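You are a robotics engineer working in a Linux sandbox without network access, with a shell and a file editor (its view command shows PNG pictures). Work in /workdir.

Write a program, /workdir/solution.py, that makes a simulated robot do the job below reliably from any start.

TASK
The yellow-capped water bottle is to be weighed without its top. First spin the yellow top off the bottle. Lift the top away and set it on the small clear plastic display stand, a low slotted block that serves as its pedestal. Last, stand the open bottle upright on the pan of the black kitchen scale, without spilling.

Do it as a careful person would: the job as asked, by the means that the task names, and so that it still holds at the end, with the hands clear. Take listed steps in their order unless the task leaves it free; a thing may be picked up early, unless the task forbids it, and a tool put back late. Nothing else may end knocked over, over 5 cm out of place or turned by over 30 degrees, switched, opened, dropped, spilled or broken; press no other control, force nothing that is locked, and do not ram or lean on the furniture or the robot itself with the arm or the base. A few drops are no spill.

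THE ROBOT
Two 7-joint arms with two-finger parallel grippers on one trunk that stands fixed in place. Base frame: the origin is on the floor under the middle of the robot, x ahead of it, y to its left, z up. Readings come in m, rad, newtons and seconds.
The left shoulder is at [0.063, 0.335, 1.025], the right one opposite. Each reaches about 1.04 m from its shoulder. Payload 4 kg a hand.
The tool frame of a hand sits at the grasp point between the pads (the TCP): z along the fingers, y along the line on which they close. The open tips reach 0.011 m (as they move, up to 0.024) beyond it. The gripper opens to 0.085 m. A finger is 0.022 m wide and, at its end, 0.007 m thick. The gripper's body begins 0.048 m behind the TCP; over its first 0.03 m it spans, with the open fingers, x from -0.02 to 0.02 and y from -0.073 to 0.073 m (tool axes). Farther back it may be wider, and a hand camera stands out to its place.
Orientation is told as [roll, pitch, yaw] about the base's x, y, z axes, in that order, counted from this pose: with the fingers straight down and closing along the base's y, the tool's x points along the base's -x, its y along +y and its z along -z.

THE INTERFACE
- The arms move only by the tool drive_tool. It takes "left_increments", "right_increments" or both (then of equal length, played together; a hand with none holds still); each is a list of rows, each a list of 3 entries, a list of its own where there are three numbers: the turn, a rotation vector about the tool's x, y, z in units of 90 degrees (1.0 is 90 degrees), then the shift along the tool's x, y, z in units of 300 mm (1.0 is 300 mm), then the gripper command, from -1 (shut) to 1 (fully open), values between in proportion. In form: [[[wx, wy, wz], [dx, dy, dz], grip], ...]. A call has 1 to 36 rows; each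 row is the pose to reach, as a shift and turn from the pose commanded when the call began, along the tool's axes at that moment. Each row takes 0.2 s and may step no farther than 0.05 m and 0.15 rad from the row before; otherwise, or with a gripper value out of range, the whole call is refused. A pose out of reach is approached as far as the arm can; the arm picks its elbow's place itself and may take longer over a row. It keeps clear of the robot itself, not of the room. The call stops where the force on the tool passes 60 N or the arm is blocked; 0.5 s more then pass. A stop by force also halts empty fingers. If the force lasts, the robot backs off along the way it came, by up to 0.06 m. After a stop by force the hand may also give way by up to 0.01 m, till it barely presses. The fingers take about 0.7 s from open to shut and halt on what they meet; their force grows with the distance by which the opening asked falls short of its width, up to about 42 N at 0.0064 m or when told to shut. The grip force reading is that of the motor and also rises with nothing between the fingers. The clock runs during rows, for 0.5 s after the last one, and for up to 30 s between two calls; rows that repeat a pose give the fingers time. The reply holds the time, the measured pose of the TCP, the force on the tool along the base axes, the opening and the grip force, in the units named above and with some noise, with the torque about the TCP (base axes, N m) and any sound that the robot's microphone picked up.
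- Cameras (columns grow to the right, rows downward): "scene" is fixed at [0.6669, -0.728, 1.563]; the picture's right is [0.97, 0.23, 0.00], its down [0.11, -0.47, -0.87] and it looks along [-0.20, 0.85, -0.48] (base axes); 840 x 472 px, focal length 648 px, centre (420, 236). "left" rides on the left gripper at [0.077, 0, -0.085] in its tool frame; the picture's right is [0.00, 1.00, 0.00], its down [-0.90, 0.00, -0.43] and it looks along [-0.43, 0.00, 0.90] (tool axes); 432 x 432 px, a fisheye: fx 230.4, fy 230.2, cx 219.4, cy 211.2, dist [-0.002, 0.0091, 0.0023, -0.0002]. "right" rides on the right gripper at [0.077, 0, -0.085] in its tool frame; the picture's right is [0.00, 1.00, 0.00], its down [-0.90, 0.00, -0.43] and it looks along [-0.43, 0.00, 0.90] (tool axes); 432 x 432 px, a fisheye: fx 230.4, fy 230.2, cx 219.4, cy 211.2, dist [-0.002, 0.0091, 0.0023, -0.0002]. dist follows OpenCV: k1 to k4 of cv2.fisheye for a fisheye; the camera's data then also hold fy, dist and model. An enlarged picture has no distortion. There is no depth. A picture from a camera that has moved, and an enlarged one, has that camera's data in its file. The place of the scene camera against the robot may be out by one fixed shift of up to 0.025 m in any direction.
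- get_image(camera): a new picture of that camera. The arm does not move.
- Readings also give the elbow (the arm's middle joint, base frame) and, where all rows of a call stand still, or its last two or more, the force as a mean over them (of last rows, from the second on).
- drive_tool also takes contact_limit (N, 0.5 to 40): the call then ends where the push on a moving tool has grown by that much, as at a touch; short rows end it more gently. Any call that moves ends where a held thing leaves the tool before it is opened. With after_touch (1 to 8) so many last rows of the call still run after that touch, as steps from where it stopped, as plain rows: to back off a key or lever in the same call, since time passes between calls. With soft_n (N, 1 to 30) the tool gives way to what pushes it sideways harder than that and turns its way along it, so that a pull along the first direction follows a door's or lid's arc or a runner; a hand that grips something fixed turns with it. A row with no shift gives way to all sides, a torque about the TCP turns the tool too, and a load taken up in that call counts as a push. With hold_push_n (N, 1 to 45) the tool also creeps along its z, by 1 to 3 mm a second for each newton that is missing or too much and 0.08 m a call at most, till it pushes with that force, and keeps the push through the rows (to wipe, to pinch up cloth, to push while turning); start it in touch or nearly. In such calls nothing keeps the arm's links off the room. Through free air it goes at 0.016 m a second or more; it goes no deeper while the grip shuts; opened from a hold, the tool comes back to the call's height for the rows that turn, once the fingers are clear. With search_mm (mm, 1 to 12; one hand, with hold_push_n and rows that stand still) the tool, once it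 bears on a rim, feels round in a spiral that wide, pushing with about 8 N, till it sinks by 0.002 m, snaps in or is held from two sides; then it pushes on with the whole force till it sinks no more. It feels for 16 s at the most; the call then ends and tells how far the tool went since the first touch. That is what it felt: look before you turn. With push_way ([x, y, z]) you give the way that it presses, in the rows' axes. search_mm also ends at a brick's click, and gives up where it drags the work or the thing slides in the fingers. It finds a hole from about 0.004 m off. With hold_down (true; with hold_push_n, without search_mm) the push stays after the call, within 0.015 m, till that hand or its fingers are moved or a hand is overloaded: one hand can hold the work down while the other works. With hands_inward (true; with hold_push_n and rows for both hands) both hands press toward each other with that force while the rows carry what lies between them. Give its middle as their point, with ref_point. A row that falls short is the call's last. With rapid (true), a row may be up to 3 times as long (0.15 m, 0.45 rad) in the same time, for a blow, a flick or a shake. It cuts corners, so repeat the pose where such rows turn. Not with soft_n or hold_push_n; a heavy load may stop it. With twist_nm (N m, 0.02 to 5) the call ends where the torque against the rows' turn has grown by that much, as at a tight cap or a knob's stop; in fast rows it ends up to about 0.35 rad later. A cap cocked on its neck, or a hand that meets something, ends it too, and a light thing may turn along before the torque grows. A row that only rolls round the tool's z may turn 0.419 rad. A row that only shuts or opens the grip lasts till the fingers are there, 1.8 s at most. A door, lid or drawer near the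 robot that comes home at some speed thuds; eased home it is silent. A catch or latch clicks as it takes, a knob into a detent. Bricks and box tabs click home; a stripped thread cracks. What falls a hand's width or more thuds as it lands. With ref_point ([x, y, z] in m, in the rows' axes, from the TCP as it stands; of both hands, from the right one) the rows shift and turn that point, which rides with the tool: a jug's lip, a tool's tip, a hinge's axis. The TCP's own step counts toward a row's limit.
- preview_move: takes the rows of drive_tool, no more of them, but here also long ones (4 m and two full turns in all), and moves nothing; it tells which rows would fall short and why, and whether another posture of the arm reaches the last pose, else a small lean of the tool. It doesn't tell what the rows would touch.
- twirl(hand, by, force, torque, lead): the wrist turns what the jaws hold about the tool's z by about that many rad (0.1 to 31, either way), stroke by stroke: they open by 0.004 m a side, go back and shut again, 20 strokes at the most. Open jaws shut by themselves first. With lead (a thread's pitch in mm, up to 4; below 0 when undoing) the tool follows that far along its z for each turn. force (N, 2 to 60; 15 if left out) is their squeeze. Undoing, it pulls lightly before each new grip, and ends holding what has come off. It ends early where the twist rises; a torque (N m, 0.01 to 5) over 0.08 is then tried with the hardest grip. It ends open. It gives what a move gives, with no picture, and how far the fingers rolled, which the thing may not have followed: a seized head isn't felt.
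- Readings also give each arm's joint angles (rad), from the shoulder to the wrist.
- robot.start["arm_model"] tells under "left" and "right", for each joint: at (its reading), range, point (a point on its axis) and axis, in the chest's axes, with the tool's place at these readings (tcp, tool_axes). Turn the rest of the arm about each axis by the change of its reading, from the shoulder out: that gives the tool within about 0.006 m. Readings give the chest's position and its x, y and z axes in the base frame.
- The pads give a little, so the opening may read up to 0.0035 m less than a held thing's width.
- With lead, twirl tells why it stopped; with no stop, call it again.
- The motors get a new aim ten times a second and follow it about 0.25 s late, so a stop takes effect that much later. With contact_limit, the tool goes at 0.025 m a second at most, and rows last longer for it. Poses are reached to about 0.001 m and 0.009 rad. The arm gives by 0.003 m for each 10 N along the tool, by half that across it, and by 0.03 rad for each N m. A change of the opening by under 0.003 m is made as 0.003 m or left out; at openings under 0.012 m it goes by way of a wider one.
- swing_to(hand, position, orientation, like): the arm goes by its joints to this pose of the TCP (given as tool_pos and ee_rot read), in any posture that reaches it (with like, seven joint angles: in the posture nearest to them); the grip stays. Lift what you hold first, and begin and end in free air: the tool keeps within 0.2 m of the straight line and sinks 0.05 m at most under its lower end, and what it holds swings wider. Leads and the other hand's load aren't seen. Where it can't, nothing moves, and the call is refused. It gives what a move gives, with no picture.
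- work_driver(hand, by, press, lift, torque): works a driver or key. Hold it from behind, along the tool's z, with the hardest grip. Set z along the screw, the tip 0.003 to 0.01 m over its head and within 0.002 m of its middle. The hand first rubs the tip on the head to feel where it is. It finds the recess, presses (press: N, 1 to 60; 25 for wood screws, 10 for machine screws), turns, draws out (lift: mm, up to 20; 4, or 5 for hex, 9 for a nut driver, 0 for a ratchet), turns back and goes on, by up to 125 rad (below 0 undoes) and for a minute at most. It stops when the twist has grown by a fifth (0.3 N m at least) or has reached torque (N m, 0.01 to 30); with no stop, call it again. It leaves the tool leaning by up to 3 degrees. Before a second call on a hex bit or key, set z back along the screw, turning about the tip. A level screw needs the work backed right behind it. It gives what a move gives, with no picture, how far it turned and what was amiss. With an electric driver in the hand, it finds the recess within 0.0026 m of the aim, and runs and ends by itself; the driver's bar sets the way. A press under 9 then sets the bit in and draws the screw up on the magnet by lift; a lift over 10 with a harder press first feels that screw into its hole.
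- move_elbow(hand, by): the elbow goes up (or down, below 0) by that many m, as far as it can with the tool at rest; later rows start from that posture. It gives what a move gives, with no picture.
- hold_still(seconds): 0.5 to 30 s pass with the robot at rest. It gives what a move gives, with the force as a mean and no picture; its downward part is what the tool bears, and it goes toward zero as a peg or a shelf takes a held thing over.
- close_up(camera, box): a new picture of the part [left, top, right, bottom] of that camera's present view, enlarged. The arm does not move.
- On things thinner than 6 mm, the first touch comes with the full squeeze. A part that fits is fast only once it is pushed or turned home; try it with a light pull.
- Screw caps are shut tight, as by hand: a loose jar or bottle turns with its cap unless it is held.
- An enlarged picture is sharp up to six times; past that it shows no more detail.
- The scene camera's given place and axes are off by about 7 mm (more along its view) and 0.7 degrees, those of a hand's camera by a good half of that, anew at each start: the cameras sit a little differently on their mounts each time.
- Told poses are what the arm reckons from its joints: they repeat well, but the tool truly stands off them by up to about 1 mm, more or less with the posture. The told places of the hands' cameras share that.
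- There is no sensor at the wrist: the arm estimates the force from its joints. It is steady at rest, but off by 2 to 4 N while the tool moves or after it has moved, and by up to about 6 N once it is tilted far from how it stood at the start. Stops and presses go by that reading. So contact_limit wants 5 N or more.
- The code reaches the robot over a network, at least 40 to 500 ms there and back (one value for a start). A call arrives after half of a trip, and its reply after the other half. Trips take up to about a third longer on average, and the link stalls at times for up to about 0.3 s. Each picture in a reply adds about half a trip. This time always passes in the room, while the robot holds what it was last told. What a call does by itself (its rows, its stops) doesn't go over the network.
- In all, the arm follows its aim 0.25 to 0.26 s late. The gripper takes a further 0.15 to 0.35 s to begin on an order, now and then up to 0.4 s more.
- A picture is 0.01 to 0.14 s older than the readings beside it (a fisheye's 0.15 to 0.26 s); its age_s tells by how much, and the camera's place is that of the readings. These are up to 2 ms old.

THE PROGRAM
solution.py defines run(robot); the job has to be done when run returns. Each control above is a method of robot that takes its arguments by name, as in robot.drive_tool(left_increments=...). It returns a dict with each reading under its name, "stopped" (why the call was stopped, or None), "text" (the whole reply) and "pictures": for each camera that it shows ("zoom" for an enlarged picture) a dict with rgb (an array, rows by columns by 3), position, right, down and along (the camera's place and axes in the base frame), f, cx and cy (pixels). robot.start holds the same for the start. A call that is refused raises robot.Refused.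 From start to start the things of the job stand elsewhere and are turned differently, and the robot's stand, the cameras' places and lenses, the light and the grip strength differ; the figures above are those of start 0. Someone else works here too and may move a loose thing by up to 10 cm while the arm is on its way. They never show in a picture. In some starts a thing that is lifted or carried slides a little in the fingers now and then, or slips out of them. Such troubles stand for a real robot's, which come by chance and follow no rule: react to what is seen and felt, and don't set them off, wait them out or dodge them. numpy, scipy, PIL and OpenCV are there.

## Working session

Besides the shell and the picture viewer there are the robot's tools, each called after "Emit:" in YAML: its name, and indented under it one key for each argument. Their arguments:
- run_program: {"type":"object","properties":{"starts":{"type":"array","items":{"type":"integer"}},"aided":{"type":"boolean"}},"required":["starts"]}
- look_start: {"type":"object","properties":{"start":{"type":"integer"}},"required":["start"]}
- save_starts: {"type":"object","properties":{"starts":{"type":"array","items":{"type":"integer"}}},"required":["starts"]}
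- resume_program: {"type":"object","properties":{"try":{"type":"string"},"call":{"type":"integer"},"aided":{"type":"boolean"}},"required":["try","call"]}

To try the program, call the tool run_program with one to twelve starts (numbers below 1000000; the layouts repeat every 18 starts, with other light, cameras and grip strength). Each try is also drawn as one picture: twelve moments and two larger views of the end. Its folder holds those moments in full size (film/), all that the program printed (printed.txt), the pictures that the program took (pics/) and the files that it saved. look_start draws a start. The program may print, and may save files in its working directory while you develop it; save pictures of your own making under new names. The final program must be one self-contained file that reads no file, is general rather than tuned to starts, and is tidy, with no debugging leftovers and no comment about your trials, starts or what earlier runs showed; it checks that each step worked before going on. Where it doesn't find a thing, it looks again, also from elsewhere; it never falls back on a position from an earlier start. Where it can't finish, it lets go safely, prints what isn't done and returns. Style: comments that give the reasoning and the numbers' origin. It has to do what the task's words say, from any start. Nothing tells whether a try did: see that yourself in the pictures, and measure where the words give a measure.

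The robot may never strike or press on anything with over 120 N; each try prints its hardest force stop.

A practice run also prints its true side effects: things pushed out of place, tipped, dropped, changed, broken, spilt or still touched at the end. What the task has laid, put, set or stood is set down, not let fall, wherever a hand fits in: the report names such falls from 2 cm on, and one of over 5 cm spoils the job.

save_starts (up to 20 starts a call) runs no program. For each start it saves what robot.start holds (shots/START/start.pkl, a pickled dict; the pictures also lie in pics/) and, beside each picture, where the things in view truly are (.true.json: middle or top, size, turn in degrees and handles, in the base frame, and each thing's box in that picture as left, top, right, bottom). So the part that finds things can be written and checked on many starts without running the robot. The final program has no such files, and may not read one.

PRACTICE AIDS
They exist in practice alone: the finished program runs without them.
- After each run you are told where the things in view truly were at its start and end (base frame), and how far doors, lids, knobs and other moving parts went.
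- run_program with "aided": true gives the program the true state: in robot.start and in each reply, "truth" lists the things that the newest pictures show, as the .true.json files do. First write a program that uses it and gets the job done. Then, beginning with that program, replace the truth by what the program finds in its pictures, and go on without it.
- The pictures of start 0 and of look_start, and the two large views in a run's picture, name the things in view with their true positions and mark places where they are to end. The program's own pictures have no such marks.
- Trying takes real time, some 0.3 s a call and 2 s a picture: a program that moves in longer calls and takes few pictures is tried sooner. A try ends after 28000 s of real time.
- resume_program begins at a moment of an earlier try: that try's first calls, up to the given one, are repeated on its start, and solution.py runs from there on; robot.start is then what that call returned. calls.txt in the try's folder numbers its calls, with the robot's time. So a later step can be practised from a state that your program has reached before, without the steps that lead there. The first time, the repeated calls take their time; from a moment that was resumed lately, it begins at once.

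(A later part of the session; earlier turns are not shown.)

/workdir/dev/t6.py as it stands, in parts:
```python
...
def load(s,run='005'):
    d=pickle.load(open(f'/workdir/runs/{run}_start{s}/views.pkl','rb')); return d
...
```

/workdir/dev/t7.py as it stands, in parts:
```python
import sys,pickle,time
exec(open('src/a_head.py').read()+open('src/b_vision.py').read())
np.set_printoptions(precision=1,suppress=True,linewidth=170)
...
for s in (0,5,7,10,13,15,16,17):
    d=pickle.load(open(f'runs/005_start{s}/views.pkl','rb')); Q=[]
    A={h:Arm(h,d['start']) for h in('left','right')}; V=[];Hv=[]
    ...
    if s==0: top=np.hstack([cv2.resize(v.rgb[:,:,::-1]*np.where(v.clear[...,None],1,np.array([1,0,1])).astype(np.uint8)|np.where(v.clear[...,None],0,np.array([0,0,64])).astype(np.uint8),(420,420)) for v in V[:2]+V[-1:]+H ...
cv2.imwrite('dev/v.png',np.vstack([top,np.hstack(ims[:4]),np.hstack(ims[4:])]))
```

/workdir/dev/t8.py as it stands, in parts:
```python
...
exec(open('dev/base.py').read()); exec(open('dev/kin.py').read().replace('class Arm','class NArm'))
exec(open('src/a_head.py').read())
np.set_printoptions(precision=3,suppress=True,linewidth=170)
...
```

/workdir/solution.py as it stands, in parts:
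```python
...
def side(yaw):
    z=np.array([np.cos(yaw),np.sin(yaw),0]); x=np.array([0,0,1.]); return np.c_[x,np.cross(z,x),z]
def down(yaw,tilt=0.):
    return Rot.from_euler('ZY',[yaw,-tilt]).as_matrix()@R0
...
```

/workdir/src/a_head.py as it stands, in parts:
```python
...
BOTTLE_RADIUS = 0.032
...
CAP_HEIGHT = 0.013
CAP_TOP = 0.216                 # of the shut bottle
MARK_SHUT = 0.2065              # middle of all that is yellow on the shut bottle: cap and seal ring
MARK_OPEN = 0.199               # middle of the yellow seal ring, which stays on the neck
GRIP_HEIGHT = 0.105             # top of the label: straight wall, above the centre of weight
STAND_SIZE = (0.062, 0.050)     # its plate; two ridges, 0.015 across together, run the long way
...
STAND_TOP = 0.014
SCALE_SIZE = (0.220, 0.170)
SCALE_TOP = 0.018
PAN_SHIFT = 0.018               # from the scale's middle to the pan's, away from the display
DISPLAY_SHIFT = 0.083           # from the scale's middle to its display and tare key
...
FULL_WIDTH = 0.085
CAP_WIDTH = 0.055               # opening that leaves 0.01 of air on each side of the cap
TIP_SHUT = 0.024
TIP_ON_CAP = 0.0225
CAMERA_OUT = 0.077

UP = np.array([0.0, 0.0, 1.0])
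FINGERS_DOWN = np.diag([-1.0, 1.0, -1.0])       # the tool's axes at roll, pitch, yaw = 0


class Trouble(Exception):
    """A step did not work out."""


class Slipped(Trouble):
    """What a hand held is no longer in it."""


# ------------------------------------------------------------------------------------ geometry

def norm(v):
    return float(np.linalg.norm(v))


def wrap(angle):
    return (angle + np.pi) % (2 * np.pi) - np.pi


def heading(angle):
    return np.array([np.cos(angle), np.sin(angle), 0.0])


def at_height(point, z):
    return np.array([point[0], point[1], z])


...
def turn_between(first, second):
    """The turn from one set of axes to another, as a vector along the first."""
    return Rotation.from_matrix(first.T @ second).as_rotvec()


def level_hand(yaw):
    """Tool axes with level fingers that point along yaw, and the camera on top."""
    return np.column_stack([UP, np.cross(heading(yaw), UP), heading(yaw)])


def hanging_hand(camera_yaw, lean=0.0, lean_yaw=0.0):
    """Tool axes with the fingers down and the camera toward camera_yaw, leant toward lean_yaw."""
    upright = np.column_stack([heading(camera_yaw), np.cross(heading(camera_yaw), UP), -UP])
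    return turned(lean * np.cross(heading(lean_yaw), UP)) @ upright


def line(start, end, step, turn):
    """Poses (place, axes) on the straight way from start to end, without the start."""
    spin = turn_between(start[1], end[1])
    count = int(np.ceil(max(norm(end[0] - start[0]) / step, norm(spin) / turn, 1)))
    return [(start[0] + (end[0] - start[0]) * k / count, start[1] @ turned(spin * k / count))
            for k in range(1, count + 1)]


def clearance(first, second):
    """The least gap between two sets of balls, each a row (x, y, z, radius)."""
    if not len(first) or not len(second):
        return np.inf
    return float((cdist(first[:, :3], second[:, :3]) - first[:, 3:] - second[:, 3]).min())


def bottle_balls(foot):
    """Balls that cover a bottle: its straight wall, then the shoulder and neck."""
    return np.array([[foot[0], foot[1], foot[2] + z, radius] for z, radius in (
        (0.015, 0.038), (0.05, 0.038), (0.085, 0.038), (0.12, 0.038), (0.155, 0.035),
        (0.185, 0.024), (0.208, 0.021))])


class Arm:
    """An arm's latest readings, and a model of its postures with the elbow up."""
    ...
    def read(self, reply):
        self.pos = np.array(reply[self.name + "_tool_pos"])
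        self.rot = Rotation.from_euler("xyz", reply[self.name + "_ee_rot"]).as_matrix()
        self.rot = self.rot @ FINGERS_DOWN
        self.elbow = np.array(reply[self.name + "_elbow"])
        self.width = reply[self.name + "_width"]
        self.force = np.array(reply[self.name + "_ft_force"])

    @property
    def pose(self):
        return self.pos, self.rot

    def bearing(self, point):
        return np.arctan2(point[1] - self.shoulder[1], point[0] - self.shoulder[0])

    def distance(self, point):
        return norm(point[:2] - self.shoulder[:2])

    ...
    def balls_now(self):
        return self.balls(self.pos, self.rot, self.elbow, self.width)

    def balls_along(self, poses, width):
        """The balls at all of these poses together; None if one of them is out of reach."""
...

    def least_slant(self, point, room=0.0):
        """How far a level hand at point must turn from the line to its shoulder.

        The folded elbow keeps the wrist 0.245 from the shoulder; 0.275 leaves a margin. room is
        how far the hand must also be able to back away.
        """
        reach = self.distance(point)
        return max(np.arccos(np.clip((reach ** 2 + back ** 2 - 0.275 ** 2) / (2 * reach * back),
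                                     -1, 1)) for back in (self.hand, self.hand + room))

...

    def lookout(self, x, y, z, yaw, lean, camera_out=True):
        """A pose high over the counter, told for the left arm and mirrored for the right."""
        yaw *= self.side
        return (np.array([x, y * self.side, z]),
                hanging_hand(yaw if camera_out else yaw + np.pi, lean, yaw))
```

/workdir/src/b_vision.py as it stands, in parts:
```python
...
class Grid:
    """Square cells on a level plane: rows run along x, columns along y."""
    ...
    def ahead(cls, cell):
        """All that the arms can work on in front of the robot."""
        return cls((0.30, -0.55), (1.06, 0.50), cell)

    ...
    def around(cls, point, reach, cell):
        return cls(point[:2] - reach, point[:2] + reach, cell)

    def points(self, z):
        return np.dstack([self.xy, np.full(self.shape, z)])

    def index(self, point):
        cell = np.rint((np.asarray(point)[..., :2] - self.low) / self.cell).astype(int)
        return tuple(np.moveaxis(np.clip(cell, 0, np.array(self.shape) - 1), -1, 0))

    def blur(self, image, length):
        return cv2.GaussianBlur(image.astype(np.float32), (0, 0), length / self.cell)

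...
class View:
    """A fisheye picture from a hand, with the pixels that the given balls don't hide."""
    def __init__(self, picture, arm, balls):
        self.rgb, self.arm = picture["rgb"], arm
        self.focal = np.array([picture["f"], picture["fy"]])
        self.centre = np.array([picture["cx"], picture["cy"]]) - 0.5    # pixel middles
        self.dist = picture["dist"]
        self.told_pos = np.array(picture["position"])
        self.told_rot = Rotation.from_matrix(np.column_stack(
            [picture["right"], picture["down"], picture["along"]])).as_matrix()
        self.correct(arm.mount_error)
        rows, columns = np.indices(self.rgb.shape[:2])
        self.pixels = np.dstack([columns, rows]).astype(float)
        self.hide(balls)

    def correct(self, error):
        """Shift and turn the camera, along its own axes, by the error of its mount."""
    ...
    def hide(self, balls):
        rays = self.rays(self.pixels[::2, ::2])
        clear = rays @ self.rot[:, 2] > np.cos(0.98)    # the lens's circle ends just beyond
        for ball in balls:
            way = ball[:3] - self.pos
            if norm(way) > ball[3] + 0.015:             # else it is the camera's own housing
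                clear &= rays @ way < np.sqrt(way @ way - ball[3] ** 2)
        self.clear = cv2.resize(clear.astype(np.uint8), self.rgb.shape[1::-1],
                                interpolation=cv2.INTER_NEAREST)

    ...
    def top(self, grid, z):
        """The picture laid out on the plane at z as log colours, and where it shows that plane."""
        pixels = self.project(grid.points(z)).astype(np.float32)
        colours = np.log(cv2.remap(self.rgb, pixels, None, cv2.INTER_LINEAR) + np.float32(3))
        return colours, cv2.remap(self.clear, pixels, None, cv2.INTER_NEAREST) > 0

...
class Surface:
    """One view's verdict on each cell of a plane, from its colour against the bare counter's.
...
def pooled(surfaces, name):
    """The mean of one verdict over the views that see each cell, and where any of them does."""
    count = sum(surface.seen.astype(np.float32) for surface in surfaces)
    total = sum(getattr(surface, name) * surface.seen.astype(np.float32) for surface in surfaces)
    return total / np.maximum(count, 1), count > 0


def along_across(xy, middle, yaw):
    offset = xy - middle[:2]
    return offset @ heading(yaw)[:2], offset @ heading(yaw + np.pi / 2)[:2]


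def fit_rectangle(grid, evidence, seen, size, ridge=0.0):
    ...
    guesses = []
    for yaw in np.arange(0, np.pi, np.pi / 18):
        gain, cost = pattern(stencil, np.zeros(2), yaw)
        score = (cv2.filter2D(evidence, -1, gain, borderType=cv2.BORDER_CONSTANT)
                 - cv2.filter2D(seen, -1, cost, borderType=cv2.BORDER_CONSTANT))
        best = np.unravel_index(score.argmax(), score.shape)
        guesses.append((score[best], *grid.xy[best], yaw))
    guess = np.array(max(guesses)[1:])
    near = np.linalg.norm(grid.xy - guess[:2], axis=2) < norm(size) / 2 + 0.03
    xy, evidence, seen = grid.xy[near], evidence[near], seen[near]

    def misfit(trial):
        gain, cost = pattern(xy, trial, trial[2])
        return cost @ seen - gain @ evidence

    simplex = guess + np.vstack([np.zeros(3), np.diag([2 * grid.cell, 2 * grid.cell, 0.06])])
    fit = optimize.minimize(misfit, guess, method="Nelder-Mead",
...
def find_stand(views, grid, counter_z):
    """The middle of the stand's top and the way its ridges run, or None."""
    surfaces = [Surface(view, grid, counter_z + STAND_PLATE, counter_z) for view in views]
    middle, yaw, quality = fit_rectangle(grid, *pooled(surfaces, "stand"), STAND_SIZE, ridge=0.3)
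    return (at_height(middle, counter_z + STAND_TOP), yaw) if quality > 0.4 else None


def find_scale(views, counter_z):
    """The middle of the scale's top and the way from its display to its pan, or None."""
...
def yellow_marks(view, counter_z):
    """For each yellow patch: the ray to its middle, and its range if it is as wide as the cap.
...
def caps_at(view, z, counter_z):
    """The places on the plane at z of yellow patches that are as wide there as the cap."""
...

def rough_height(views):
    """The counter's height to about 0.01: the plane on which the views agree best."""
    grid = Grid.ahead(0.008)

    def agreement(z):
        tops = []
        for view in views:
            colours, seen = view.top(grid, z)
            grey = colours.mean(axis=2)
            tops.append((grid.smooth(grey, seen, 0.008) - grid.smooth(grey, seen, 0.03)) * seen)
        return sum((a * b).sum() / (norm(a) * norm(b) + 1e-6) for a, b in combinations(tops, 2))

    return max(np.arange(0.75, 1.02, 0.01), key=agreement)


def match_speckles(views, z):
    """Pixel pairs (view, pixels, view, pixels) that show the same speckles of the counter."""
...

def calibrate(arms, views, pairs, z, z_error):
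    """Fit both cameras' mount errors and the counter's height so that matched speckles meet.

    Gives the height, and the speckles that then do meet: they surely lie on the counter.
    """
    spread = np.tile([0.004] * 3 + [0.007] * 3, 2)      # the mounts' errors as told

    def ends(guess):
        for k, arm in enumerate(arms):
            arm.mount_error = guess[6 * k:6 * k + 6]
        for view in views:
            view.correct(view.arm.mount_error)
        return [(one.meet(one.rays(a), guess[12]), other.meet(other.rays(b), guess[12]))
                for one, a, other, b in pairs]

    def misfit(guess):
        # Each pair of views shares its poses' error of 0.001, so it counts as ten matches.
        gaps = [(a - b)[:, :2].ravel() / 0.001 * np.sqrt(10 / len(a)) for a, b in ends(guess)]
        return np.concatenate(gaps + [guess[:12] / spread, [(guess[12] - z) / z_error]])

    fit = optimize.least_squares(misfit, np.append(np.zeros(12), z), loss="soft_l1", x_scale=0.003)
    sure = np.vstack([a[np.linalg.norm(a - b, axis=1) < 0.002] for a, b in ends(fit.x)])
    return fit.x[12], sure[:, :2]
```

```bash
cd /workdir; python3 - <<'E'
import re
p='src/a_head.py'; s=open(p).read()
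s=s.replace('''TIP_SHUT = 0.024
TIP_ON_CAP = 0.0225
CAMERA_OUT = 0.077
''','''TIP_SHUT = 0.024
CAP_BEYOND = 0.018              # a held cap's middle past the TCP: the tips end 0.002 above its rim
CAMERA_OUT = 0.077

# Lookouts (x, y, z, yaw, lean, camera away from the robot), told for the left arm. The tips stay
# above the bottle even where a swing sinks by its 0.05.
NEAR_LOOKOUT = (0.42, 0.16, 1.24, 0.0, 0.0, False)
SIDE_LOOKOUT = (0.40, 0.30, 1.26, -0.35, 0.4, True)
FAR_LOOKOUTS = [(0.56, 0.10, 1.23, -0.25, 0.4, True), (0.62, 0.30, 1.24, 0.0, 0.5, True),
                (0.42, 0.02, 1.23, -0.7, 0.2, True)]
REST = (0.45, 0.46, 1.28, -0.7, 0.9, True)      # out of the other arm's way, watching the work

# The holder's way to the bottle, as (how far short of its axis, height over its foot). It ends
# with the axis 0.004 past the TCP, in the middle of the pads.
WAY_IN = [(0.13, 0.31), (0.105, 0.24), (0.085, 0.17), (0.075, GRIP_HEIGHT), (0.004, GRIP_HEIGHT)]
CARRY_GAP = 0.012               # under the carried bottle: too little for a slip to topple it
''')
s=s.replace('''FINGERS_DOWN = np.diag([-1.0, 1.0, -1.0])       # the tool's axes at roll, pitch, yaw = 0
''','''FINGERS_DOWN = np.diag([-1.0, 1.0, -1.0])       # the tool's axes at roll, pitch, yaw = 0
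TRUNK = np.array([[0.03, 0.0, z, 0.09] for z in (0.9, 1.0, 1.1, 1.2, 1.3)])    # balls that cover it
''')
a=s.index('    def least_slant'); b=s.index('    def lookout')
s=s[:a]+'''    def least_slant(self, point):
        """How far a level hand at point must turn from the line to its shoulder.

        The folded elbow keeps the wrist 0.245 from the shoulder; 0.28 leaves a margin.
        """
        reach = self.distance(point)
        cosine = (reach ** 2 + self.hand ** 2 - 0.28 ** 2) / (2 * reach * self.hand)
        return np.arccos(np.clip(cosine, -1, 1))

    def slanted(self, point, slant):
        """Level tool axes at point; the slant swings the wrist away from the robot's middle."""
        least = self.least_slant(point)
        return level_hand(self.bearing(point) - self.side * (max(slant, least) if least else slant))

    def over(self, point, camera_yaw):
        """The pose that has a held cap's middle at point: upright, or leant just enough."""
        for lean in np.arange(0.0, 0.75, 0.02):
            rot = hanging_hand(camera_yaw, lean, self.bearing(point))
            pos = point - CAP_BEYOND * rot[:, 2]
            if self.posture(pos + 0.015 * UP, rot):
                return pos, rot
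        raise Trouble(f"the {self.name} hand does not reach down to {point.round(2)}")

    def overhead(self, point, counter_z):
        """An upright pose 0.28 over the counter, its camera as near above point as it reaches."""
        reach = min(self.distance(point) - CAMERA_OUT, 0.48)
        return (at_height(self.shoulder + reach * heading(self.bearing(point)), counter_z + 0.28),
                hanging_hand(self.bearing(point)))

'''+s[b:]
s=s.replace('def lookout(self, x, y, z, yaw, lean, camera_out=True):\n        """A pose high over the counter, told for the left arm and mirrored for the right."""','def lookout(self, x, y, z, yaw, lean, camera_out):\n        """A lookout\'s pose, mirrored for the right arm."""')
s=s.replace('''        self.force = np.array(reply[self.name + "_ft_force"])
''','')
open(p,'w').write(s)

p='src/b_vision.py'; s=open(p).read()
s=s.replace('''        self.pixels = np.dstack([columns, rows]).astype(float)
        self.hide(balls)
''','''        self.pixels = np.dstack([columns, rows]).astype(float)
        self.clear = np.ones(rows.shape, np.uint8)
        self.hide(balls)
''')
s=s.replace('''        self.clear = cv2.resize(clear.astype(np.uint8), self.rgb.shape[1::-1],
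                                interpolation=cv2.INTER_NEAREST)''','''        self.clear &= cv2.resize(clear.astype(np.uint8), self.rgb.shape[1::-1],
                                 interpolation=cv2.INTER_NEAREST)''')
s=s.replace('''        colours = np.log(cv2.remap(self.rgb, pixels, None, cv2.INTER_LINEAR) + np.float32(3))
        return colours, cv2.remap(self.clear, pixels, None, cv2.INTER_NEAREST) > 0''','''        colours = cv2.remap(self.rgb, pixels, None, cv2.INTER_LINEAR, None, cv2.BORDER_REPLICATE)
        seen = cv2.remap(self.clear, pixels, None, cv2.INTER_NEAREST) > 0
        return np.log(colours + np.float32(3)), seen''')
s=s.replace('''def rough_height(views):''','''def find_cap(views, z, counter_z):
    """The place on the plane at z where most views see the cap, or None."""
    places = np.array([place for view in views for place in caps_at(view, z, counter_z)])
    if not len(places):
        return None
    together = cdist(places, places) < 0.025
    agreed = places[together[together.sum(axis=1).argmax()]]
    return np.median(agreed, axis=0) if len(agreed) >= min(len(views), 2) else None


def rough_height(views):''')
s=s.replace('''    def blur(self, image, length):''','''    def distances(self, point):
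        return np.linalg.norm(self.xy - point[:2], axis=2)

    def blur(self, image, length):''')
s=s.replace('near = np.linalg.norm(grid.xy - guess[:2], axis=2) < norm(size) / 2 + 0.03','near = grid.distances(guess) < norm(size) / 2 + 0.03')
open(p,'w').write(s)
E
cat > src/c_plan.py <<'E'

# ------------------------------------------------------------------------------------ planning

def on_scale(xy, scale, margin=0.0):
    along, across = along_across(xy, *scale)
    return np.maximum(np.abs(along) - SCALE_SIZE[0] / 2, np.abs(across) - SCALE_SIZE[1] / 2) < margin


def pan_of(scale):
    return scale[0] + PAN_SHIFT * heading(scale[1])


def way_in(foot, rot):
    return [(foot + height * UP - short * rot[:, 2], rot) for short, height in WAY_IN]


def way_down(arm, point, camera_yaw, counter_z):
    """The capper's poses toward a cap's middle at point: overhead, looking, and there.

    It looks with the camera straight above the point, where no height error shifts it and the
    lamp's glare is least.
    """
    return [arm.overhead(point, counter_z),
            arm.over(point + 0.04 * UP - CAMERA_OUT * heading(camera_yaw), camera_yaw),
            arm.over(point, camera_yaw)]


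def way_to_stand(arm, stand, counter_z):
    """The fingers close across the ridges: that centres the cap the way it could tip off."""
    top, ridge_yaw = stand
    camera_yaw = arm.bearing(top) + wrap(2 * (ridge_yaw - arm.bearing(top))) / 2
    return way_down(arm, top + CAP_HEIGHT / 2 * UP, camera_yaw, counter_z)


def swept(arm, poses):
    """The balls of a capper that goes straight from each of these poses to the next."""
    steps = [step for pair in zip(poses, poses[1:]) for step in line(*pair, 0.04, 0.5)]
    balls = arm.balls_along(poses[:1] + steps, CAP_WIDTH)
    if balls is None:
        raise Trouble(f"the way is beyond the {arm.name} arm's reach")
    return balls


def cheapest_path(cost, start, goal):
    """Rows and columns of the cells on the cheapest way between two cells."""
    ids = np.arange(cost.size).reshape(cost.shape)
    links = [(ids[:-1], ids[1:], 1), (ids[:, :-1], ids[:, 1:], 1),
             (ids[:-1, :-1], ids[1:, 1:], 2 ** 0.5), (ids[:-1, 1:], ids[1:, :-1], 2 ** 0.5)]
    graph = sum(sparse.csr_matrix(((cost.flat[a] + cost.flat[b]).ravel() * length,
                                   (a.ravel(), b.ravel())), (cost.size, cost.size))
                for a, b, length in links)
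    before = sparse.csgraph.dijkstra(graph, False, ids[goal], return_predecessors=True)[1]
    path = [ids[start]]
    while before[path[-1]] >= 0:
        path.append(before[path[-1]])
    return np.unravel_index(path, cost.shape)


class Counter:
    """A map of the counter: where it is bare, and how far each cell is from a tall thing."""

    def __init__(self, views, z, sure, foot, scale):
        self.z = z
        self.grid = grid = Grid.ahead(0.005)
        underfoot = grid.distances(foot) < BOTTLE_RADIUS + 0.015
        # The floor can look just like the counter; matched speckles show how far the counter goes.
        corners = np.column_stack(grid.index(np.vstack([sure, grid.xy[underfoot]]))[::-1])
        self.inside = cv2.fillConvexPoly(np.zeros(grid.shape, np.uint8),
                                         cv2.convexHull(corners.astype(np.int32)), 1) > 0
        bare = pooled([Surface(view, grid, z, z) for view in views], "bare")[0]
        self.bare = self.inside & ((grid.blur(bare, 0.005) > 0.55) | underfoot)
        # A cell 0.06 above the counter is empty if some view sees bare counter through it.
        empty = np.max([grid.blur(Surface(view, grid, z + 0.06, z).bare, 0.005)
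                        for view in views], axis=0) > 0.8
        tall = self.inside & ~self.bare & ~empty & ~on_scale(grid.xy, scale, 0.02)
        self.room = ndimage.distance_transform_edt(~tall) * grid.cell

    def heights(self, stand, scale):
        """The highest thing under a bottle at each cell. Unknown low things count as 0.025."""
        heights = np.where(self.bare, 0.0, 0.025)
        heights[on_scale(self.grid.xy, scale, 0.02) & ~self.bare] = SCALE_TOP
        heights[on_scale(self.grid.xy, scale)] = SCALE_TOP
        heights[self.grid.distances(stand[0]) < norm(STAND_SIZE) / 2] = STAND_TOP + CAP_HEIGHT
        half = round((BOTTLE_RADIUS + 0.01) / self.grid.cell)
        disc = np.hypot(*np.ogrid[-half:half + 1, -half:half + 1]) <= half
        return ndimage.maximum_filter(heights, footprint=disc)

    def holds(self, arm, foot):
        """Each way to hold a bottle at foot from the side, as (cost, slant, the arm's balls).

        The hand must be able to come and go. It costs to near a tall thing or the trunk.
        """
        found = []
        least = arm.least_slant(foot)
        for slant in np.arange(least or -0.45, least + 0.8, 0.15):
            poses = way_in(foot, arm.slanted(foot, slant))
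            balls = arm.balls_along(poses, FULL_WIDTH)
            if balls is None or clearance(balls, TRUNK) < 0.02:
                continue
            low = balls[balls[:, 2] - balls[:, 3] < self.z + 0.11]
            overlap = np.max(low[:, 3] + 0.015 - self.room[self.grid.index(low)], initial=0.0)
            found.append((0.05 * abs(slant - 0.1) + 10 * overlap, slant,
                          arm.balls_along(poses[-1:], FULL_WIDTH)))
        return found

    def best_hold(self, arm, foot):
        """The cost and the slant of the cheapest hold."""
        holds = self.holds(arm, foot)
        if not holds:
            raise Trouble(f"the {arm.name} hand cannot hold a bottle at {foot.round(2)}")
        return min(hold[:2] for hold in holds)

    def best_spot(self, holder, foot, heights, capper_way, capper=None):
        """Cost, place and slant of a bare spot near foot, out of the capper's way if possible.

        With capper given, that hand must reach 0.06 above the bottle there, fingers straight down.
        """
        spots = self.grid.points(self.z)[::3, ::3][heights[::3, ::3] == 0]
        spots = [foot] + sorted(spots, key=lambda spot: norm(spot - foot))
        best = (np.inf, None, None)
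        for spot in spots:
            carry = 0.0 if spot is foot else 0.1 + norm(spot - foot)
            if carry > best[0]:
                break
            above = spot + (CAP_TOP + 0.06) * UP
            if capper and not capper.posture(above, hanging_hand(capper.bearing(spot))):
                continue
            for cost, slant, balls in self.holds(holder, spot):
                gap = clearance(np.vstack([balls, bottle_balls(spot)]), capper_way)
                cost += carry + 10 * np.clip(0.04 - gap, 0, 0.06)
                if cost < best[0]:
                    best = (cost, spot, slant)
        if best[1] is None:
            raise Trouble("no bare spot for the bottle is within reach")
        return best

    def route(self, arm, start, goal, stand, scale):
        """Places for the bottle's foot from above start to above goal, low over all it passes."""
        grid = self.grid
        heights = self.heights(stand, scale)
        cost = 1 + 100 * heights + 20 * ~self.inside + 20 * (grid.distances(stand[0]) < 0.085)
        # The bottle keeps off the scale's keys, and with the hand behind it, off tall things.
        along = along_across(grid.xy, *scale)[0]
        cost += 10 * (on_scale(grid.xy, scale, BOTTLE_RADIUS) & (along < 0.045 - DISPLAY_SHIFT))
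        outward = (grid.xy - arm.shoulder[:2]) / grid.distances(arm.shoulder)[..., None]
        for behind in (0.0, 0.1, 0.2):
            cost += 200 * np.maximum(0.08 - self.room[grid.index(grid.xy - behind * outward)], 0)
        path = grid.xy[cheapest_path(cost, grid.index(start), grid.index(goal))]
        path = np.vstack([start[:2], ndimage.gaussian_filter1d(path, 3, 0, mode="nearest")[2:-1:2],
                          goal[:2]])
        # It rises and sinks at 45 degrees before and after a higher stretch.
        z = np.max(heights[grid.index(path)] - cdist(path, path), axis=1)
        return np.column_stack([path, self.z + z + CARRY_GAP])

E
cat > src/d_job.py <<'E'

# ----------------------------------------------------------------------------------- the robot

class Hands:
    """Checked moves and looks of both arms."""

    def __init__(self, robot):
        self.robot = robot
        self.arms = [Arm(name, robot.start) for name in ("left", "right")]

    def call(self, control, **arguments):
        """Run a control and take over its readings; gives why it stopped, or None."""
        try:
            reply = getattr(self.robot, control)(**arguments)
        except self.robot.Refused as refusal:
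            raise Trouble(f"{control} was refused: {refusal}") from refusal
        for arm in self.arms:
            arm.read(reply)
        return reply["stopped"]

    def drive(self, arm, poses, **options):
        grip = 2 * arm.asked_width / FULL_WIDTH - 1
        for first in range(0, len(poses), 36):
            rows = [[(turn_between(arm.rot, rot) / (np.pi / 2)).tolist(),
                     (arm.rot.T @ (pos - arm.pos) / 0.3).tolist(), grip]
                    for pos, rot in poses[first:first + 36]]
            stopped = self.call("drive_tool", **{arm.name + "_increments": rows}, **options)
            if stopped:
                return stopped
        return None

    def move(self, arm, pos, rot=None, step=0.04, **options):
        """Go straight to a pose. The last row is repeated, so a picture after it is at rest."""
        goal = (pos, arm.rot if rot is None else rot)
        for _ in range(2):
            stopped = self.drive(arm, line(arm.pose, goal, step, 0.12) + [goal], **options)
            if arm.is_at(*goal):
                return
        raise Trouble(f"the {arm.name} hand did not get to {pos.round(2)}: {stopped}")

    def swing(self, arm, pos, rot):
        """Go by the joints to a high pose, in the posture with the elbow up."""
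        posture = arm.posture(pos, rot)
        if posture is None:
            raise Trouble(f"the {arm.name} hand does not reach {pos.round(2)}")
        with warnings.catch_warnings():
            warnings.simplefilter("ignore")     # a level hand has many equal sets of angles
            angles = Rotation.from_matrix(rot @ FINGERS_DOWN).as_euler("xyz")
        stopped = self.call("swing_to", hand=arm.name, position=pos.tolist(),
                            orientation=angles.tolist(), like=posture[0].tolist())
        if not arm.is_at(pos, rot):
            raise Trouble(f"the {arm.name} hand did not swing to {pos.round(2)}: {stopped}")

    def grip(self, arm, width):
        arm.asked_width = width
        self.drive(arm, [arm.pose])

    def touch_down(self, arm, z):
        """Lower the tool till it bears on something; tells whether that was within 0.008 of z.

        6 N is just over the force reading's error. A stop too high is tried again from a little
        above, since the reading alone can cause one.
        """
        for _ in range(3):
            poses = line(arm.pose, (at_height(arm.pos, z - 0.012), arm.rot), 0.004, 1)
            touched = self.drive(arm, poses, contact_limit=6)
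            if arm.pos[2] < z + 0.008:
                return bool(touched) and arm.pos[2] > z - 0.008
            self.move(arm, arm.pos + 0.004 * UP)
        return False

    def look(self, arm):
        picture = self.robot.get_image(camera=arm.name)["pictures"][arm.name]
        return View(picture, arm, np.vstack([each.balls_now() for each in self.arms]))


# ------------------------------------------------------------------------------------- the job

class Job(Hands):
    """The steps of the job, and what is known about its things."""

    def __init__(self, robot):
        super().__init__(robot)
        self.holder, self.capper = self.arms
        self.counter = self.stand = self.scale = None
        self.foot = None            # the bottle's
        self.mark = MARK_SHUT       # height of its yellow part
        self.slant = 0.0            # of the holder
        self.to_do = ["unscrew the cap", "set the cap on the stand", "stand the bottle on the scale"]

    def work(self):
        self.survey()
        spot, slant = self.share_out()
        self.bring_bottle(spot, slant)
        self.unscrew()
        self.to_do.pop(0)
        self.set_cap()
        self.to_do.pop(0)
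        self.weigh()
        self.to_do.pop(0)

    # Finding things

    def survey(self):
        """Map the counter from above, with more lookouts for as long as a thing is missing."""
        views = []
        for lookout in (NEAR_LOOKOUT, SIDE_LOOKOUT):
            for arm in self.arms:
                self.swing(arm, *arm.lookout(*lookout))
            views += [self.look(arm) for arm in self.arms]
        for lookout in FAR_LOOKOUTS:
            for arm in self.arms:
                self.swing(arm, *arm.lookout(*lookout))
                views.append(self.look(arm))
                self.swing(arm, *arm.lookout(*REST))
            z = rough_height(views)
            pairs = match_speckles(views, z)
            if not pairs:
                continue
            z, sure = calibrate(self.arms, views, pairs, z)
            cap = find_cap(views, z + MARK_SHUT, z)
            if cap is None:
                continue
            self.foot = at_height(cap, z)
            for view in views:
                view.hide(bottle_balls(self.foot))
            self.stand, self.scale = find_stand(views, Grid.ahead(0.002), z), find_scale(views, z)
            if self.stand and self.scale:
                self.counter = Counter(views, z, sure, self.foot, self.scale)
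                return
        raise Trouble("the bottle, the stand and the scale were not all found")

    def look_past_bottle(self, arm):
        view = self.look(arm)
        view.hide(bottle_balls(self.foot))
        return view

    def sight_mark(self):
        """The middle of the bottle's yellow part as the holder sees it, ranged by its width."""
        view = self.look(self.holder)
        expected = self.foot + self.mark * UP
        places = [view.pos + ray * distance for ray, distance in yellow_marks(view, self.counter.z)]
        places = [p for p in places if abs(p[2] - expected[2]) < 0.05 and norm(p - expected) < 0.2]
        return min(places, key=lambda place: norm(place - expected), default=None)

    def sight_stand(self):
        """Find the stand anew from the capper; gives how far it is from where it was thought."""
        was = self.stand[0]
        # It can have been moved by 0.1, and reaches 0.04 from its middle.
        stand = find_stand([self.look_past_bottle(self.capper)], Grid.around(was, 0.16, 0.0015),
                           self.counter.z)
        if stand is None:
            return np.inf
        self.stand = stand
        return norm(stand[0] - was)

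    def scale_has_moved(self):
        """Look at the scale with both hands. A place within 0.015 only confirms the survey's."""
        scale = find_scale([self.look_past_bottle(arm) for arm in self.arms], self.counter.z)
        if scale is None or norm((pan_of(scale) - pan_of(self.scale))[:2]) < 0.015:
            return False
        self.scale = scale
        return True

    def share_out(self):
        """Choose which hand does what; gives the spot and the slant for the unscrewing.

        Costs count in metres of carrying. A leant capper sets the cap down on its edge, so each
        0.1 rad of lean counts as 0.5.
        """
        options = []
        heights = self.counter.heights(self.stand, self.scale)
        for holder, capper in (self.arms, self.arms[::-1]):
            try:
                way = way_to_stand(capper, self.stand, self.counter.z)
                cost, spot, slant = self.counter.best_spot(holder, self.foot, heights,
                                                           swept(capper, way), capper)
                cost += sum(self.counter.best_hold(holder, place)[0]
                            for place in (self.foot, pan_of(self.scale)))
            except Trouble:
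                continue
            options.append((cost + 5 * np.arccos(min(-way[-1][1][2, 2], 1)), holder, capper,
                            spot, slant))
        if not options:
            raise Trouble("neither hand reaches all that it would have to")
        _, self.holder, self.capper, spot, slant = min(options, key=lambda option: option[0])
        return spot, slant

    # The holder

    def holds_bottle(self):
        return self.holder.asked_width == 0 and self.holder.width > 0.045

    def support(self, point):
        """The point laid on what is under it."""
        return at_height(point, self.counter.z + SCALE_TOP * on_scale(point[:2], self.scale))

    def take_bottle(self):
        """Come down in front of the bottle and close on it; start over if it is moved."""
        arm = self.holder
        for _ in range(5):
            self.slant = self.counter.best_hold(arm, self.foot)[1]
            rot = arm.slanted(self.foot, self.slant)
            first = way_in(self.foot, rot)[0][0]
            if arm.rot[2, 2] < -0.3:
                self.swing(arm, first + 0.05 * UP, rot)
            else:
                self.move(arm, at_height(arm.pos, first[2]))
            if self.approach(rot):
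                self.grip(arm, 0.0)
                if self.holds_bottle():
                    return
                self.let_go()
        raise Trouble("the bottle could not be gripped")

    def approach(self, rot):
        """Follow the way in, with a look at each step; False if the bottle is not as thought."""
        for step in range(len(WAY_IN)):
            self.move(self.holder, *way_in(self.foot, rot)[step], step=0.025)
            mark = self.sight_mark()
            if mark is None:
                if step == 0:
                    continue        # from the first step, a finger can hide a moved bottle
                self.seek_bottle()
                return False
            shift = rot.T @ (mark - self.foot)
            self.foot = self.support(mark)
            # The range is good to 0.02 from afar, and the open jaws leave 0.01 on each side.
            if abs(shift[1]) > 0.012 or abs(shift[2]) > 0.035:
                return False
        self.move(self.holder, *way_in(self.foot, rot)[-1])
        return True

    def seek_bottle(self):
        """Look for the bottle again from high up."""
        arm = self.holder
        self.move(arm, at_height(arm.pos, self.foot[2] + WAY_IN[0][1] + 0.05))
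        views = []
        for lookout in [SIDE_LOOKOUT] + FAR_LOOKOUTS:
            self.swing(arm, *arm.lookout(*lookout))
            views.append(self.look(arm))
            mark = find_cap(views, self.foot[2] + self.mark, self.counter.z)
            if mark is not None and len(views) > 1:
                self.foot = self.support(mark)
                return
        raise Trouble("the bottle is nowhere to be seen standing")

    def let_go(self):
        arm = self.holder
        self.grip(arm, FULL_WIDTH)
        self.move(arm, arm.pos - (WAY_IN[-2][0] - WAY_IN[-1][0]) * arm.rot[:, 2], step=0.015)

    def carry(self, goal, slant):
        """Carry the bottle to just above goal, and see after each 0.08 how it sits in the hand."""
        arm = self.holder
        route = self.counter.route(arm, self.foot, goal, self.stand, self.scale)
        rots = [arm.slanted(place, each) for place, each in
                zip(route, np.linspace(self.slant, slant, len(route)))]
        poses = [(self.foot, arm.rot)] + list(zip(route, rots))
        # 0.012 a row is 0.06 m/s: the water hardly stirs.
        poses = [step for pair in zip(poses, poses[1:]) for step in line(*pair, 0.012, 0.05)]
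        seated = None
        for first in range(0, len(poses), 8):
            in_hand = arm.rot.T @ (self.foot - arm.pos)
            seated = in_hand if seated is None else seated
            part = [(place - rot @ in_hand, rot) for place, rot in poses[first:first + 8]]
            stopped = self.drive(arm, part + part[-1:])
            self.foot = arm.pos + arm.rot @ in_hand
            self.check_bottle()
            if not arm.is_at(*part[-1]):
                raise Trouble(f"the bottle could not be carried on: {stopped}")
        self.slant = slant

    def check_bottle(self):
        mark = self.sight_mark()
        if mark is None or not self.holds_bottle():
            raise Slipped("the bottle left the hand")
        self.foot = mark - self.mark * UP

    def bring_bottle(self, goal, slant):
        """Stand the bottle at goal, still held. If it slips on the way, take it again."""
        arm = self.holder
        for _ in range(4):
            try:
                if not self.holds_bottle():
                    self.take_bottle()
                mark = self.sight_mark()
                if mark is None:
                    raise Slipped("the bottle is not in the hand")
                self.foot = self.support(mark)
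                self.mark = mark[2] - self.foot[2]
                self.carry(goal, slant)
                if self.touch_down(arm, arm.pos[2] - self.foot[2] + self.support(goal)[2]):
                    self.foot = self.support(self.foot)
                    return
                raise Trouble("the bottle did not come to stand at the right height")
            except Slipped:
                self.let_go()
                self.foot = self.support(self.foot)
        raise Trouble("the bottle keeps slipping")

    def weigh(self):
        arm = self.holder
        self.scale_has_moved()
        pan = pan_of(self.scale)
        self.bring_bottle(pan, self.counter.best_hold(arm, pan)[1])
        self.scale_has_moved()
        self.let_go()
        self.move(arm, way_in(self.foot, arm.rot)[1][0])
        self.sight_mark()

    # The capper

    def holds_cap(self):
        return self.capper.asked_width == 0 and 0.025 < self.capper.width < 0.037

    def unscrew(self):
        """Spin the cap off the held bottle, and lift it clear of the neck."""
        arm, z = self.capper, self.counter.z
        bearing = arm.bearing(self.foot)
        self.swing(arm, at_height(arm.shoulder + 0.36 * heading(bearing), z + 0.33),
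                   hanging_hand(bearing))
        for _ in range(4):
            self.grip(arm, FULL_WIDTH)
            # Looks from opposite sides cancel the camera's errors. The second side is the one
            # from which the wrist has the most room to turn the cap loose.
            places = []
            for yaw in (bearing + 1.3, bearing - 1.3):
                self.move(arm, self.foot + (CAP_TOP + 0.05) * UP, hanging_hand(yaw))
                places += [place for place in caps_at(self.look(arm), z + MARK_SHUT, z)
                           if norm((place - self.foot)[:2]) < 0.03]
            if len(places) != 2:
                continue
            self.foot = at_height(np.mean(places, axis=0), z)
            # The grip on a cap 0.013 high wants a better height than pictures give: touch it.
            self.grip(arm, 0.0)
            self.move(arm, self.foot + (CAP_TOP + TIP_SHUT + 0.016) * UP)
            if not self.touch_down(arm, z + CAP_TOP + TIP_SHUT):
                continue
            middle = at_height(self.foot, arm.pos[2] - TIP_SHUT - CAP_HEIGHT / 2)
            self.move(arm, arm.pos + 0.008 * UP)
            self.grip(arm, CAP_WIDTH)
            self.move(arm, middle + CAP_BEYOND * UP, step=0.005, contact_limit=10)
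            # The thread's pitch is 3 mm; 15 rad is more than it takes to run out.
            self.call("twirl", hand=arm.name, by=-15, force=30, torque=2.0, lead=-3)
            arm.asked_width = 0.0 if arm.width < 0.037 else CAP_WIDTH
            self.move(arm, arm.pos + 0.03 * UP, step=0.005, contact_limit=15)
            self.move(arm, arm.pos, hanging_hand(bearing))
            if self.holds_cap():
                self.mark += MARK_OPEN - MARK_SHUT
                self.sight_cap()
                return
        raise Trouble("the cap did not come off")

    def sight_cap(self):
        """The held cap's middle in the tool's frame, as the capper's camera sees it."""
        arm = self.capper
        view = self.look(arm)
        camera = arm.rot.T @ (view.pos - arm.pos)
        rays = [arm.rot.T @ ray for ray, _ in yellow_marks(view, self.counter.z)]
        places = [camera - ray * camera[0] / ray[0] for ray in rays if ray[0] < 0]
        places = [place for place in places if norm(place - CAP_BEYOND * UP) < 0.025]
        if not places or not self.holds_cap():
            raise Slipped("the cap left the hand")
        return min(places, key=lambda place: norm(place - CAP_BEYOND * UP))

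    def rest_capper(self):
        arm = self.capper
        self.move(arm, *arm.overhead(arm.pos + CAMERA_OUT * heading(arm.bearing(arm.pos)),
                                     self.counter.z))
        bearing = arm.bearing(arm.pos)
        self.move(arm, at_height(arm.shoulder + 0.36 * heading(bearing), self.counter.z + 0.33))
        self.swing(arm, *arm.lookout(*REST))

    def make_way(self, poses):
        """Carry the bottle aside if it or its holder is where the capper has to go."""
        way = swept(self.capper, poses)
        if clearance(np.vstack([self.holder.balls_now(), bottle_balls(self.foot)]), way) < 0.01:
            self.rest_capper()
            heights = self.counter.heights(self.stand, self.scale)
            self.bring_bottle(*self.counter.best_spot(self.holder, self.foot, heights, way)[1:])
            bearing = self.capper.bearing(poses[0][0])
            self.swing(self.capper, at_height(self.capper.shoulder + 0.36 * heading(bearing),
                                              self.counter.z + 0.33), hanging_hand(bearing))

    def set_cap(self):
        arm = self.capper
        for _ in range(5):
            self.make_way(way_to_stand(arm, self.stand, self.counter.z))
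            self.move(arm, *way_to_stand(arm, self.stand, self.counter.z)[0], step=0.03)
            if 0.02 < self.sight_stand() < np.inf:
                continue
            self.move(arm, *way_to_stand(arm, self.stand, self.counter.z)[1], step=0.03)
            if self.sight_stand() > 0.02:
                continue
            pos, rot = way_to_stand(arm, self.stand, self.counter.z)[2]
            pos = pos - self.sight_cap()[1] * rot[:, 1]
            self.move(arm, pos + 0.015 * UP, rot, step=0.015)
            if not self.touch_down(arm, pos[2]):
                self.move(arm, pos + 0.015 * UP)
                continue
            self.grip(arm, CAP_WIDTH)
            self.move(arm, pos + 0.015 * UP, step=0.005)
            self.move(arm, *way_to_stand(arm, self.stand, self.counter.z)[1], step=0.015)
            self.look(arm)
            self.rest_capper()
            return
        raise Trouble("the cap could not be set on the stand")


def run(robot):
    job = Job(robot)
    try:
        job.work()
    except Trouble as trouble:
        print(f"Stopped because {trouble}. Not done: {'; '.join(job.to_do)}.")
E
python3 - <<'E'
p='/workdir/src/a_head.py'; s=open(p).read()
s=s.replace('''    def bearing(self, point):''','''    def is_at(self, pos, rot):
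        return norm(self.pos - pos) < 0.005 and norm(turn_between(self.rot, rot)) < 0.05

    def bearing(self, point):''')
open(p,'w').write(s)
p='/workdir/src/b_vision.py'; s=open(p).read()
s=s.replace('def calibrate(arms, views, pairs, z, z_error):','def calibrate(arms, views, pairs, z):').replace('(guess[12] - z) / z_error','(guess[12] - z) / 0.02')
open(p,'w').write(s)
E
cat > dev/wrap.py <<'E'


# ---- development logging
_run = run
def run(robot):
    import time, traceback, pickle, sys
    log = open("log.txt", "w"); t0 = time.time(); S = dict(n=0, truth={}, depth=0, job=None, pics=0)
    def f(v):
        if v is None: return "None"
        if isinstance(v, Arm): return v.name[0]
        if isinstance(v, (View,)): return "view"
        if isinstance(v, (tuple, list)): return "(" + " ".join(f(x) for x in v[:5]) + ")"
        if isinstance(v, np.ndarray): return "R" if v.ndim == 2 else " ".join("%.4f" % x for x in v).replace("0.", ".").join("[]")
        if isinstance(v, (float, np.floating)): return "%.4f" % v
        return str(v)
    def tr(r):
        for t in r.get("truth") or []: S["truth"][t["name"]] = t
        o = []
        for t in r.get("truth") or []:
            k = {"water bottle": "B", "lid": "C", "slotted display stand": "S", "kitchen scale pan": "P"}.get(t["name"])
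            if k:
                s = k + " " + " ".join("%.3f" % x for x in t.get("centre", t.get("top"))).replace("0.", ".") + (" t%s" % t["tilt"] if t.get("tilt") else "")
                if S.get(k) != s: o.append(s); S[k] = s
        return " | ".join(o)
    class P:
        Refused = robot.Refused; start = robot.start
        def __getattr__(self, name):
            def call(**k):
                S["n"] += 1
                if S["n"] > 700 or time.time() - t0 > 1500: raise RuntimeError("guard")
                r = getattr(robot, name)(**k)
                h = k.get("hand") or k.get("camera") or ("left" if "left_increments" in k else "right")
                if name == "get_image":
                    S["pics"] += 1
                    print("   #%d pic%d %s" % (S["n"], S["pics"], h[0]), tr(r), file=log)
                else:
                    extra = [x for x in r if "reach" in x or "heard" in x]
                    print("   #%d %.0fs %s %s" % (S["n"], r["time_s"], name[:5], h[0]), f(np.array(r[h + "_tool_pos"])), "w%.4f" % r[h + "_width"], "Fz%.1f" % r[h + "_ft_force"][2],
                          "q3 %.1f q7 %.1f" % (r[h + "_joint angles"][2], r[h + "_joint angles"][6]), ("STOP " + r["stopped"][:110]) if r["stopped"] else "", *["%s: %s" % (x[:20], str(r[x])[:110]) for x in extra if r[x]], tr(r), file=log)
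                log.flush(); return r
            return call
    skip = {"call", "drive", "move", "look", "swing", "grip", "holds_bottle", "holds_cap", "support", "look_past_bottle", "__init__"}
    def traced(name, fn):
        def g(self, *a, **k):
            S["job"] = self
            if not name.startswith(("sight", "check")): print(">", name, *map(f, a), file=log)
            try: r = fn(self, *a, **k)
            except Trouble as e:
                print("!", name, type(e).__name__, e, file=log); raise
            more = ""
            if name in ("survey", "sight_stand"): more = "stand " + f(self.stand)
            if name in ("survey", "scale_has_moved"): more += " pan " + f(pan_of(self.scale)) + " z %.4f" % self.counter.z + " foot " + f(self.foot)
            if name == "share_out": more = "holder " + self.holder.name
            if r is not None or more: print("<", name, f(r), more, file=log)
            return r
        return g
    for cls in (Hands, Job):
        for name, fn in list(vars(cls).items()):
            if callable(fn) and name not in skip and not hasattr(fn, "traced"):
                g = traced(name, fn); g.traced = 1; setattr(cls, name, g)
    print("start", tr(robot.start), file=log)
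    try: _run(P())
    except Exception: traceback.print_exc(file=log); print("CRASH", traceback.format_exc()[-300:])
    j = S["job"]
    if j and j.counter:
        c = j.counter; cv2.imwrite("map.png", cv2.resize(np.dstack([c.inside * 80, c.bare * 255, (c.room == 0) * 255]).astype(np.uint8), None, fx=2, fy=2, interpolation=0))
        pickle.dump(dict(counter=vars(c) | {"grid": None}, stand=j.stand, scale=j.scale), open("map.pkl", "wb"))
    print("real %.0f s, %d calls" % (time.time() - t0, S["n"]), file=log); log.close()
E
cat > dev/build.sh <<'E'
#!/bin/sh
cd /workdir
cat src/a_head.py src/b_vision.py src/c_plan.py src/d_job.py > solution.py
[ "$1" = final ] || cat dev/wrap.py >> solution.py
python3 -c "import ast;ast.parse(open('solution.py').read())" && wc -l solution.py
E
chmod +x dev/build.sh; dev/build.sh
cat > dev/t9.py <<'E'
import sys,pickle,time
exec(''.join(open('src/'+f).read() for f in('a_head.py','b_vision.py','c_plan.py','d_job.py')))
np.set_printoptions(precision=3,suppress=True,linewidth=170)
ims=[]
for s in (0,5,7,10,13,15,16,17):
    d=pickle.load(open(f'runs/005_start{s}/views.pkl','rb'))
    class R: start=d['start']
    J=Job(R); A={a.name:a for a in J.arms}; V=[]
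    for v in d['views']:
        if v['hand']=='scene' or v['tag'].startswith('hover'): continue
        for a in A.values(): a.read(v['state'])
        V.append(View(v['pic'],A[v['hand']],np.vstack([a.balls_now() for a in A.values()])))
    z=rough_height(V); z,sure=calibrate(J.arms,V,match_speckles(V,z),z)
    J.foot=at_height(find_cap(V,z+MARK_SHUT,z),z)
    for v in V: v.hide(bottle_balls(J.foot))
    J.stand,J.scale=find_stand(V,Grid.ahead(0.002),z),find_scale(V,z)
    t=time.time(); J.counter=c=Counter(V,z,sure,J.foot,J.scale); spot,slant=J.share_out(); t=time.time()-t
    way=way_to_stand(J.capper,J.stand,z)
    r1=c.route(J.holder,J.foot,spot,J.stand,J.scale); r2=c.route(J.holder,spot,pan_of(J.scale),J.stand,J.scale)
    hb=J.holder.balls_along(way_in(spot,J.holder.slanted(spot,slant))[-1:],.06)
    print(s,J.holder.name,J.foot,spot,'slant %.2f'%slant,'lean %.2f'%np.arccos(min(1,-way[-1][1][2,2])),'gap %.3f'%clearance(np.vstack([hb,bottle_balls(spot)]),swept(J.capper,way)),'holds',np.array(c.best_hold(J.holder,J.foot)),np.array(c.best_hold(J.holder,pan_of(J.scale))),'maxz %.3f %.3f'%(r1[:,2].max()-z,r2[:,2].max()-z),'%.1fs'%t)
    im=np.dstack([c.inside*90,c.bare*120+(c.heights(J.stand,J.scale)==0)*80,(c.room==0)*255]).astype(np.uint8)
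    im[c.grid.index(r1)]=255; im[c.grid.index(r2)]=(0,255,255); im=cv2.resize(im,None,fx=2,fy=2,interpolation=0)
    for b in hb[hb[:,2]<1.15]: cv2.circle(im,tuple(int(x) for x in((b[:2]-c.grid.low)/.0025)[::-1]),int(b[3]/.0025),(255,100,255),1)
    ims.append(im)
cv2.imwrite('dev/v.png',np.vstack([np.hstack(ims[:4]),np.hstack(ims[4:])]))
E
timeout 500 python3 dev/t9.py
```

```text
1218 solution.py
0 right [ 0.423 -0.115  0.91 ] [ 0.435 -0.01   0.91 ] slant 0.70 lean 0.00 gap 0.100 holds [0.235 0.726] [ 0.012 -0.   ] maxz 0.012 0.030 1.4s
5 left [ 0.755 -0.13   0.908] [ 0.51  -0.205  0.908] slant -0.00 lean 0.14 gap 0.046 holds [0.002 0.15 ] [0.002 0.15 ] maxz 0.012 0.030 1.2s
7 left [ 0.708 -0.132  0.903] [ 0.495 -0.385  0.903] slant -0.00 lean 0.00 gap 0.046 holds [0.002 0.15 ] [ 0.013 -0.15 ] maxz 0.012 0.037 2.1s
10 left [ 0.712 -0.177  0.907] [0.45  0.02  0.907] slant 0.68 lean 0.00 gap 0.009 holds [0.002 0.15 ] [0.002 0.15 ] maxz 0.012 0.030 2.5s
13 left [ 0.575 -0.104  0.912] [ 0.48  -0.22   0.912] slant -0.00 lean 0.00 gap 0.041 holds [0.112 0.15 ] [ 0.013 -0.15 ] maxz 0.012 0.030 1.7s
15 left [ 0.825 -0.121  0.91 ] [ 0.495 -0.25   0.91 ] slant 0.15 lean 0.00 gap 0.047 holds [0.002 0.15 ] [ 0.005 -0.   ] maxz 0.012 0.030 1.7s
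16 left [ 0.498 -0.145  0.911] [ 0.465 -0.19   0.911] slant 0.15 lean 0.00 gap 0.043 holds [0.002 0.15 ] [ 0.005 -0.   ] maxz 0.012 0.030 1.2s
17 right [ 0.478 -0.089  0.91 ] [0.48 0.02 0.91] slant 0.51 lean 0.00 gap 0.106 holds [0.051 0.729] [0.002 0.15 ] maxz 0.012 0.030 1.0s
```

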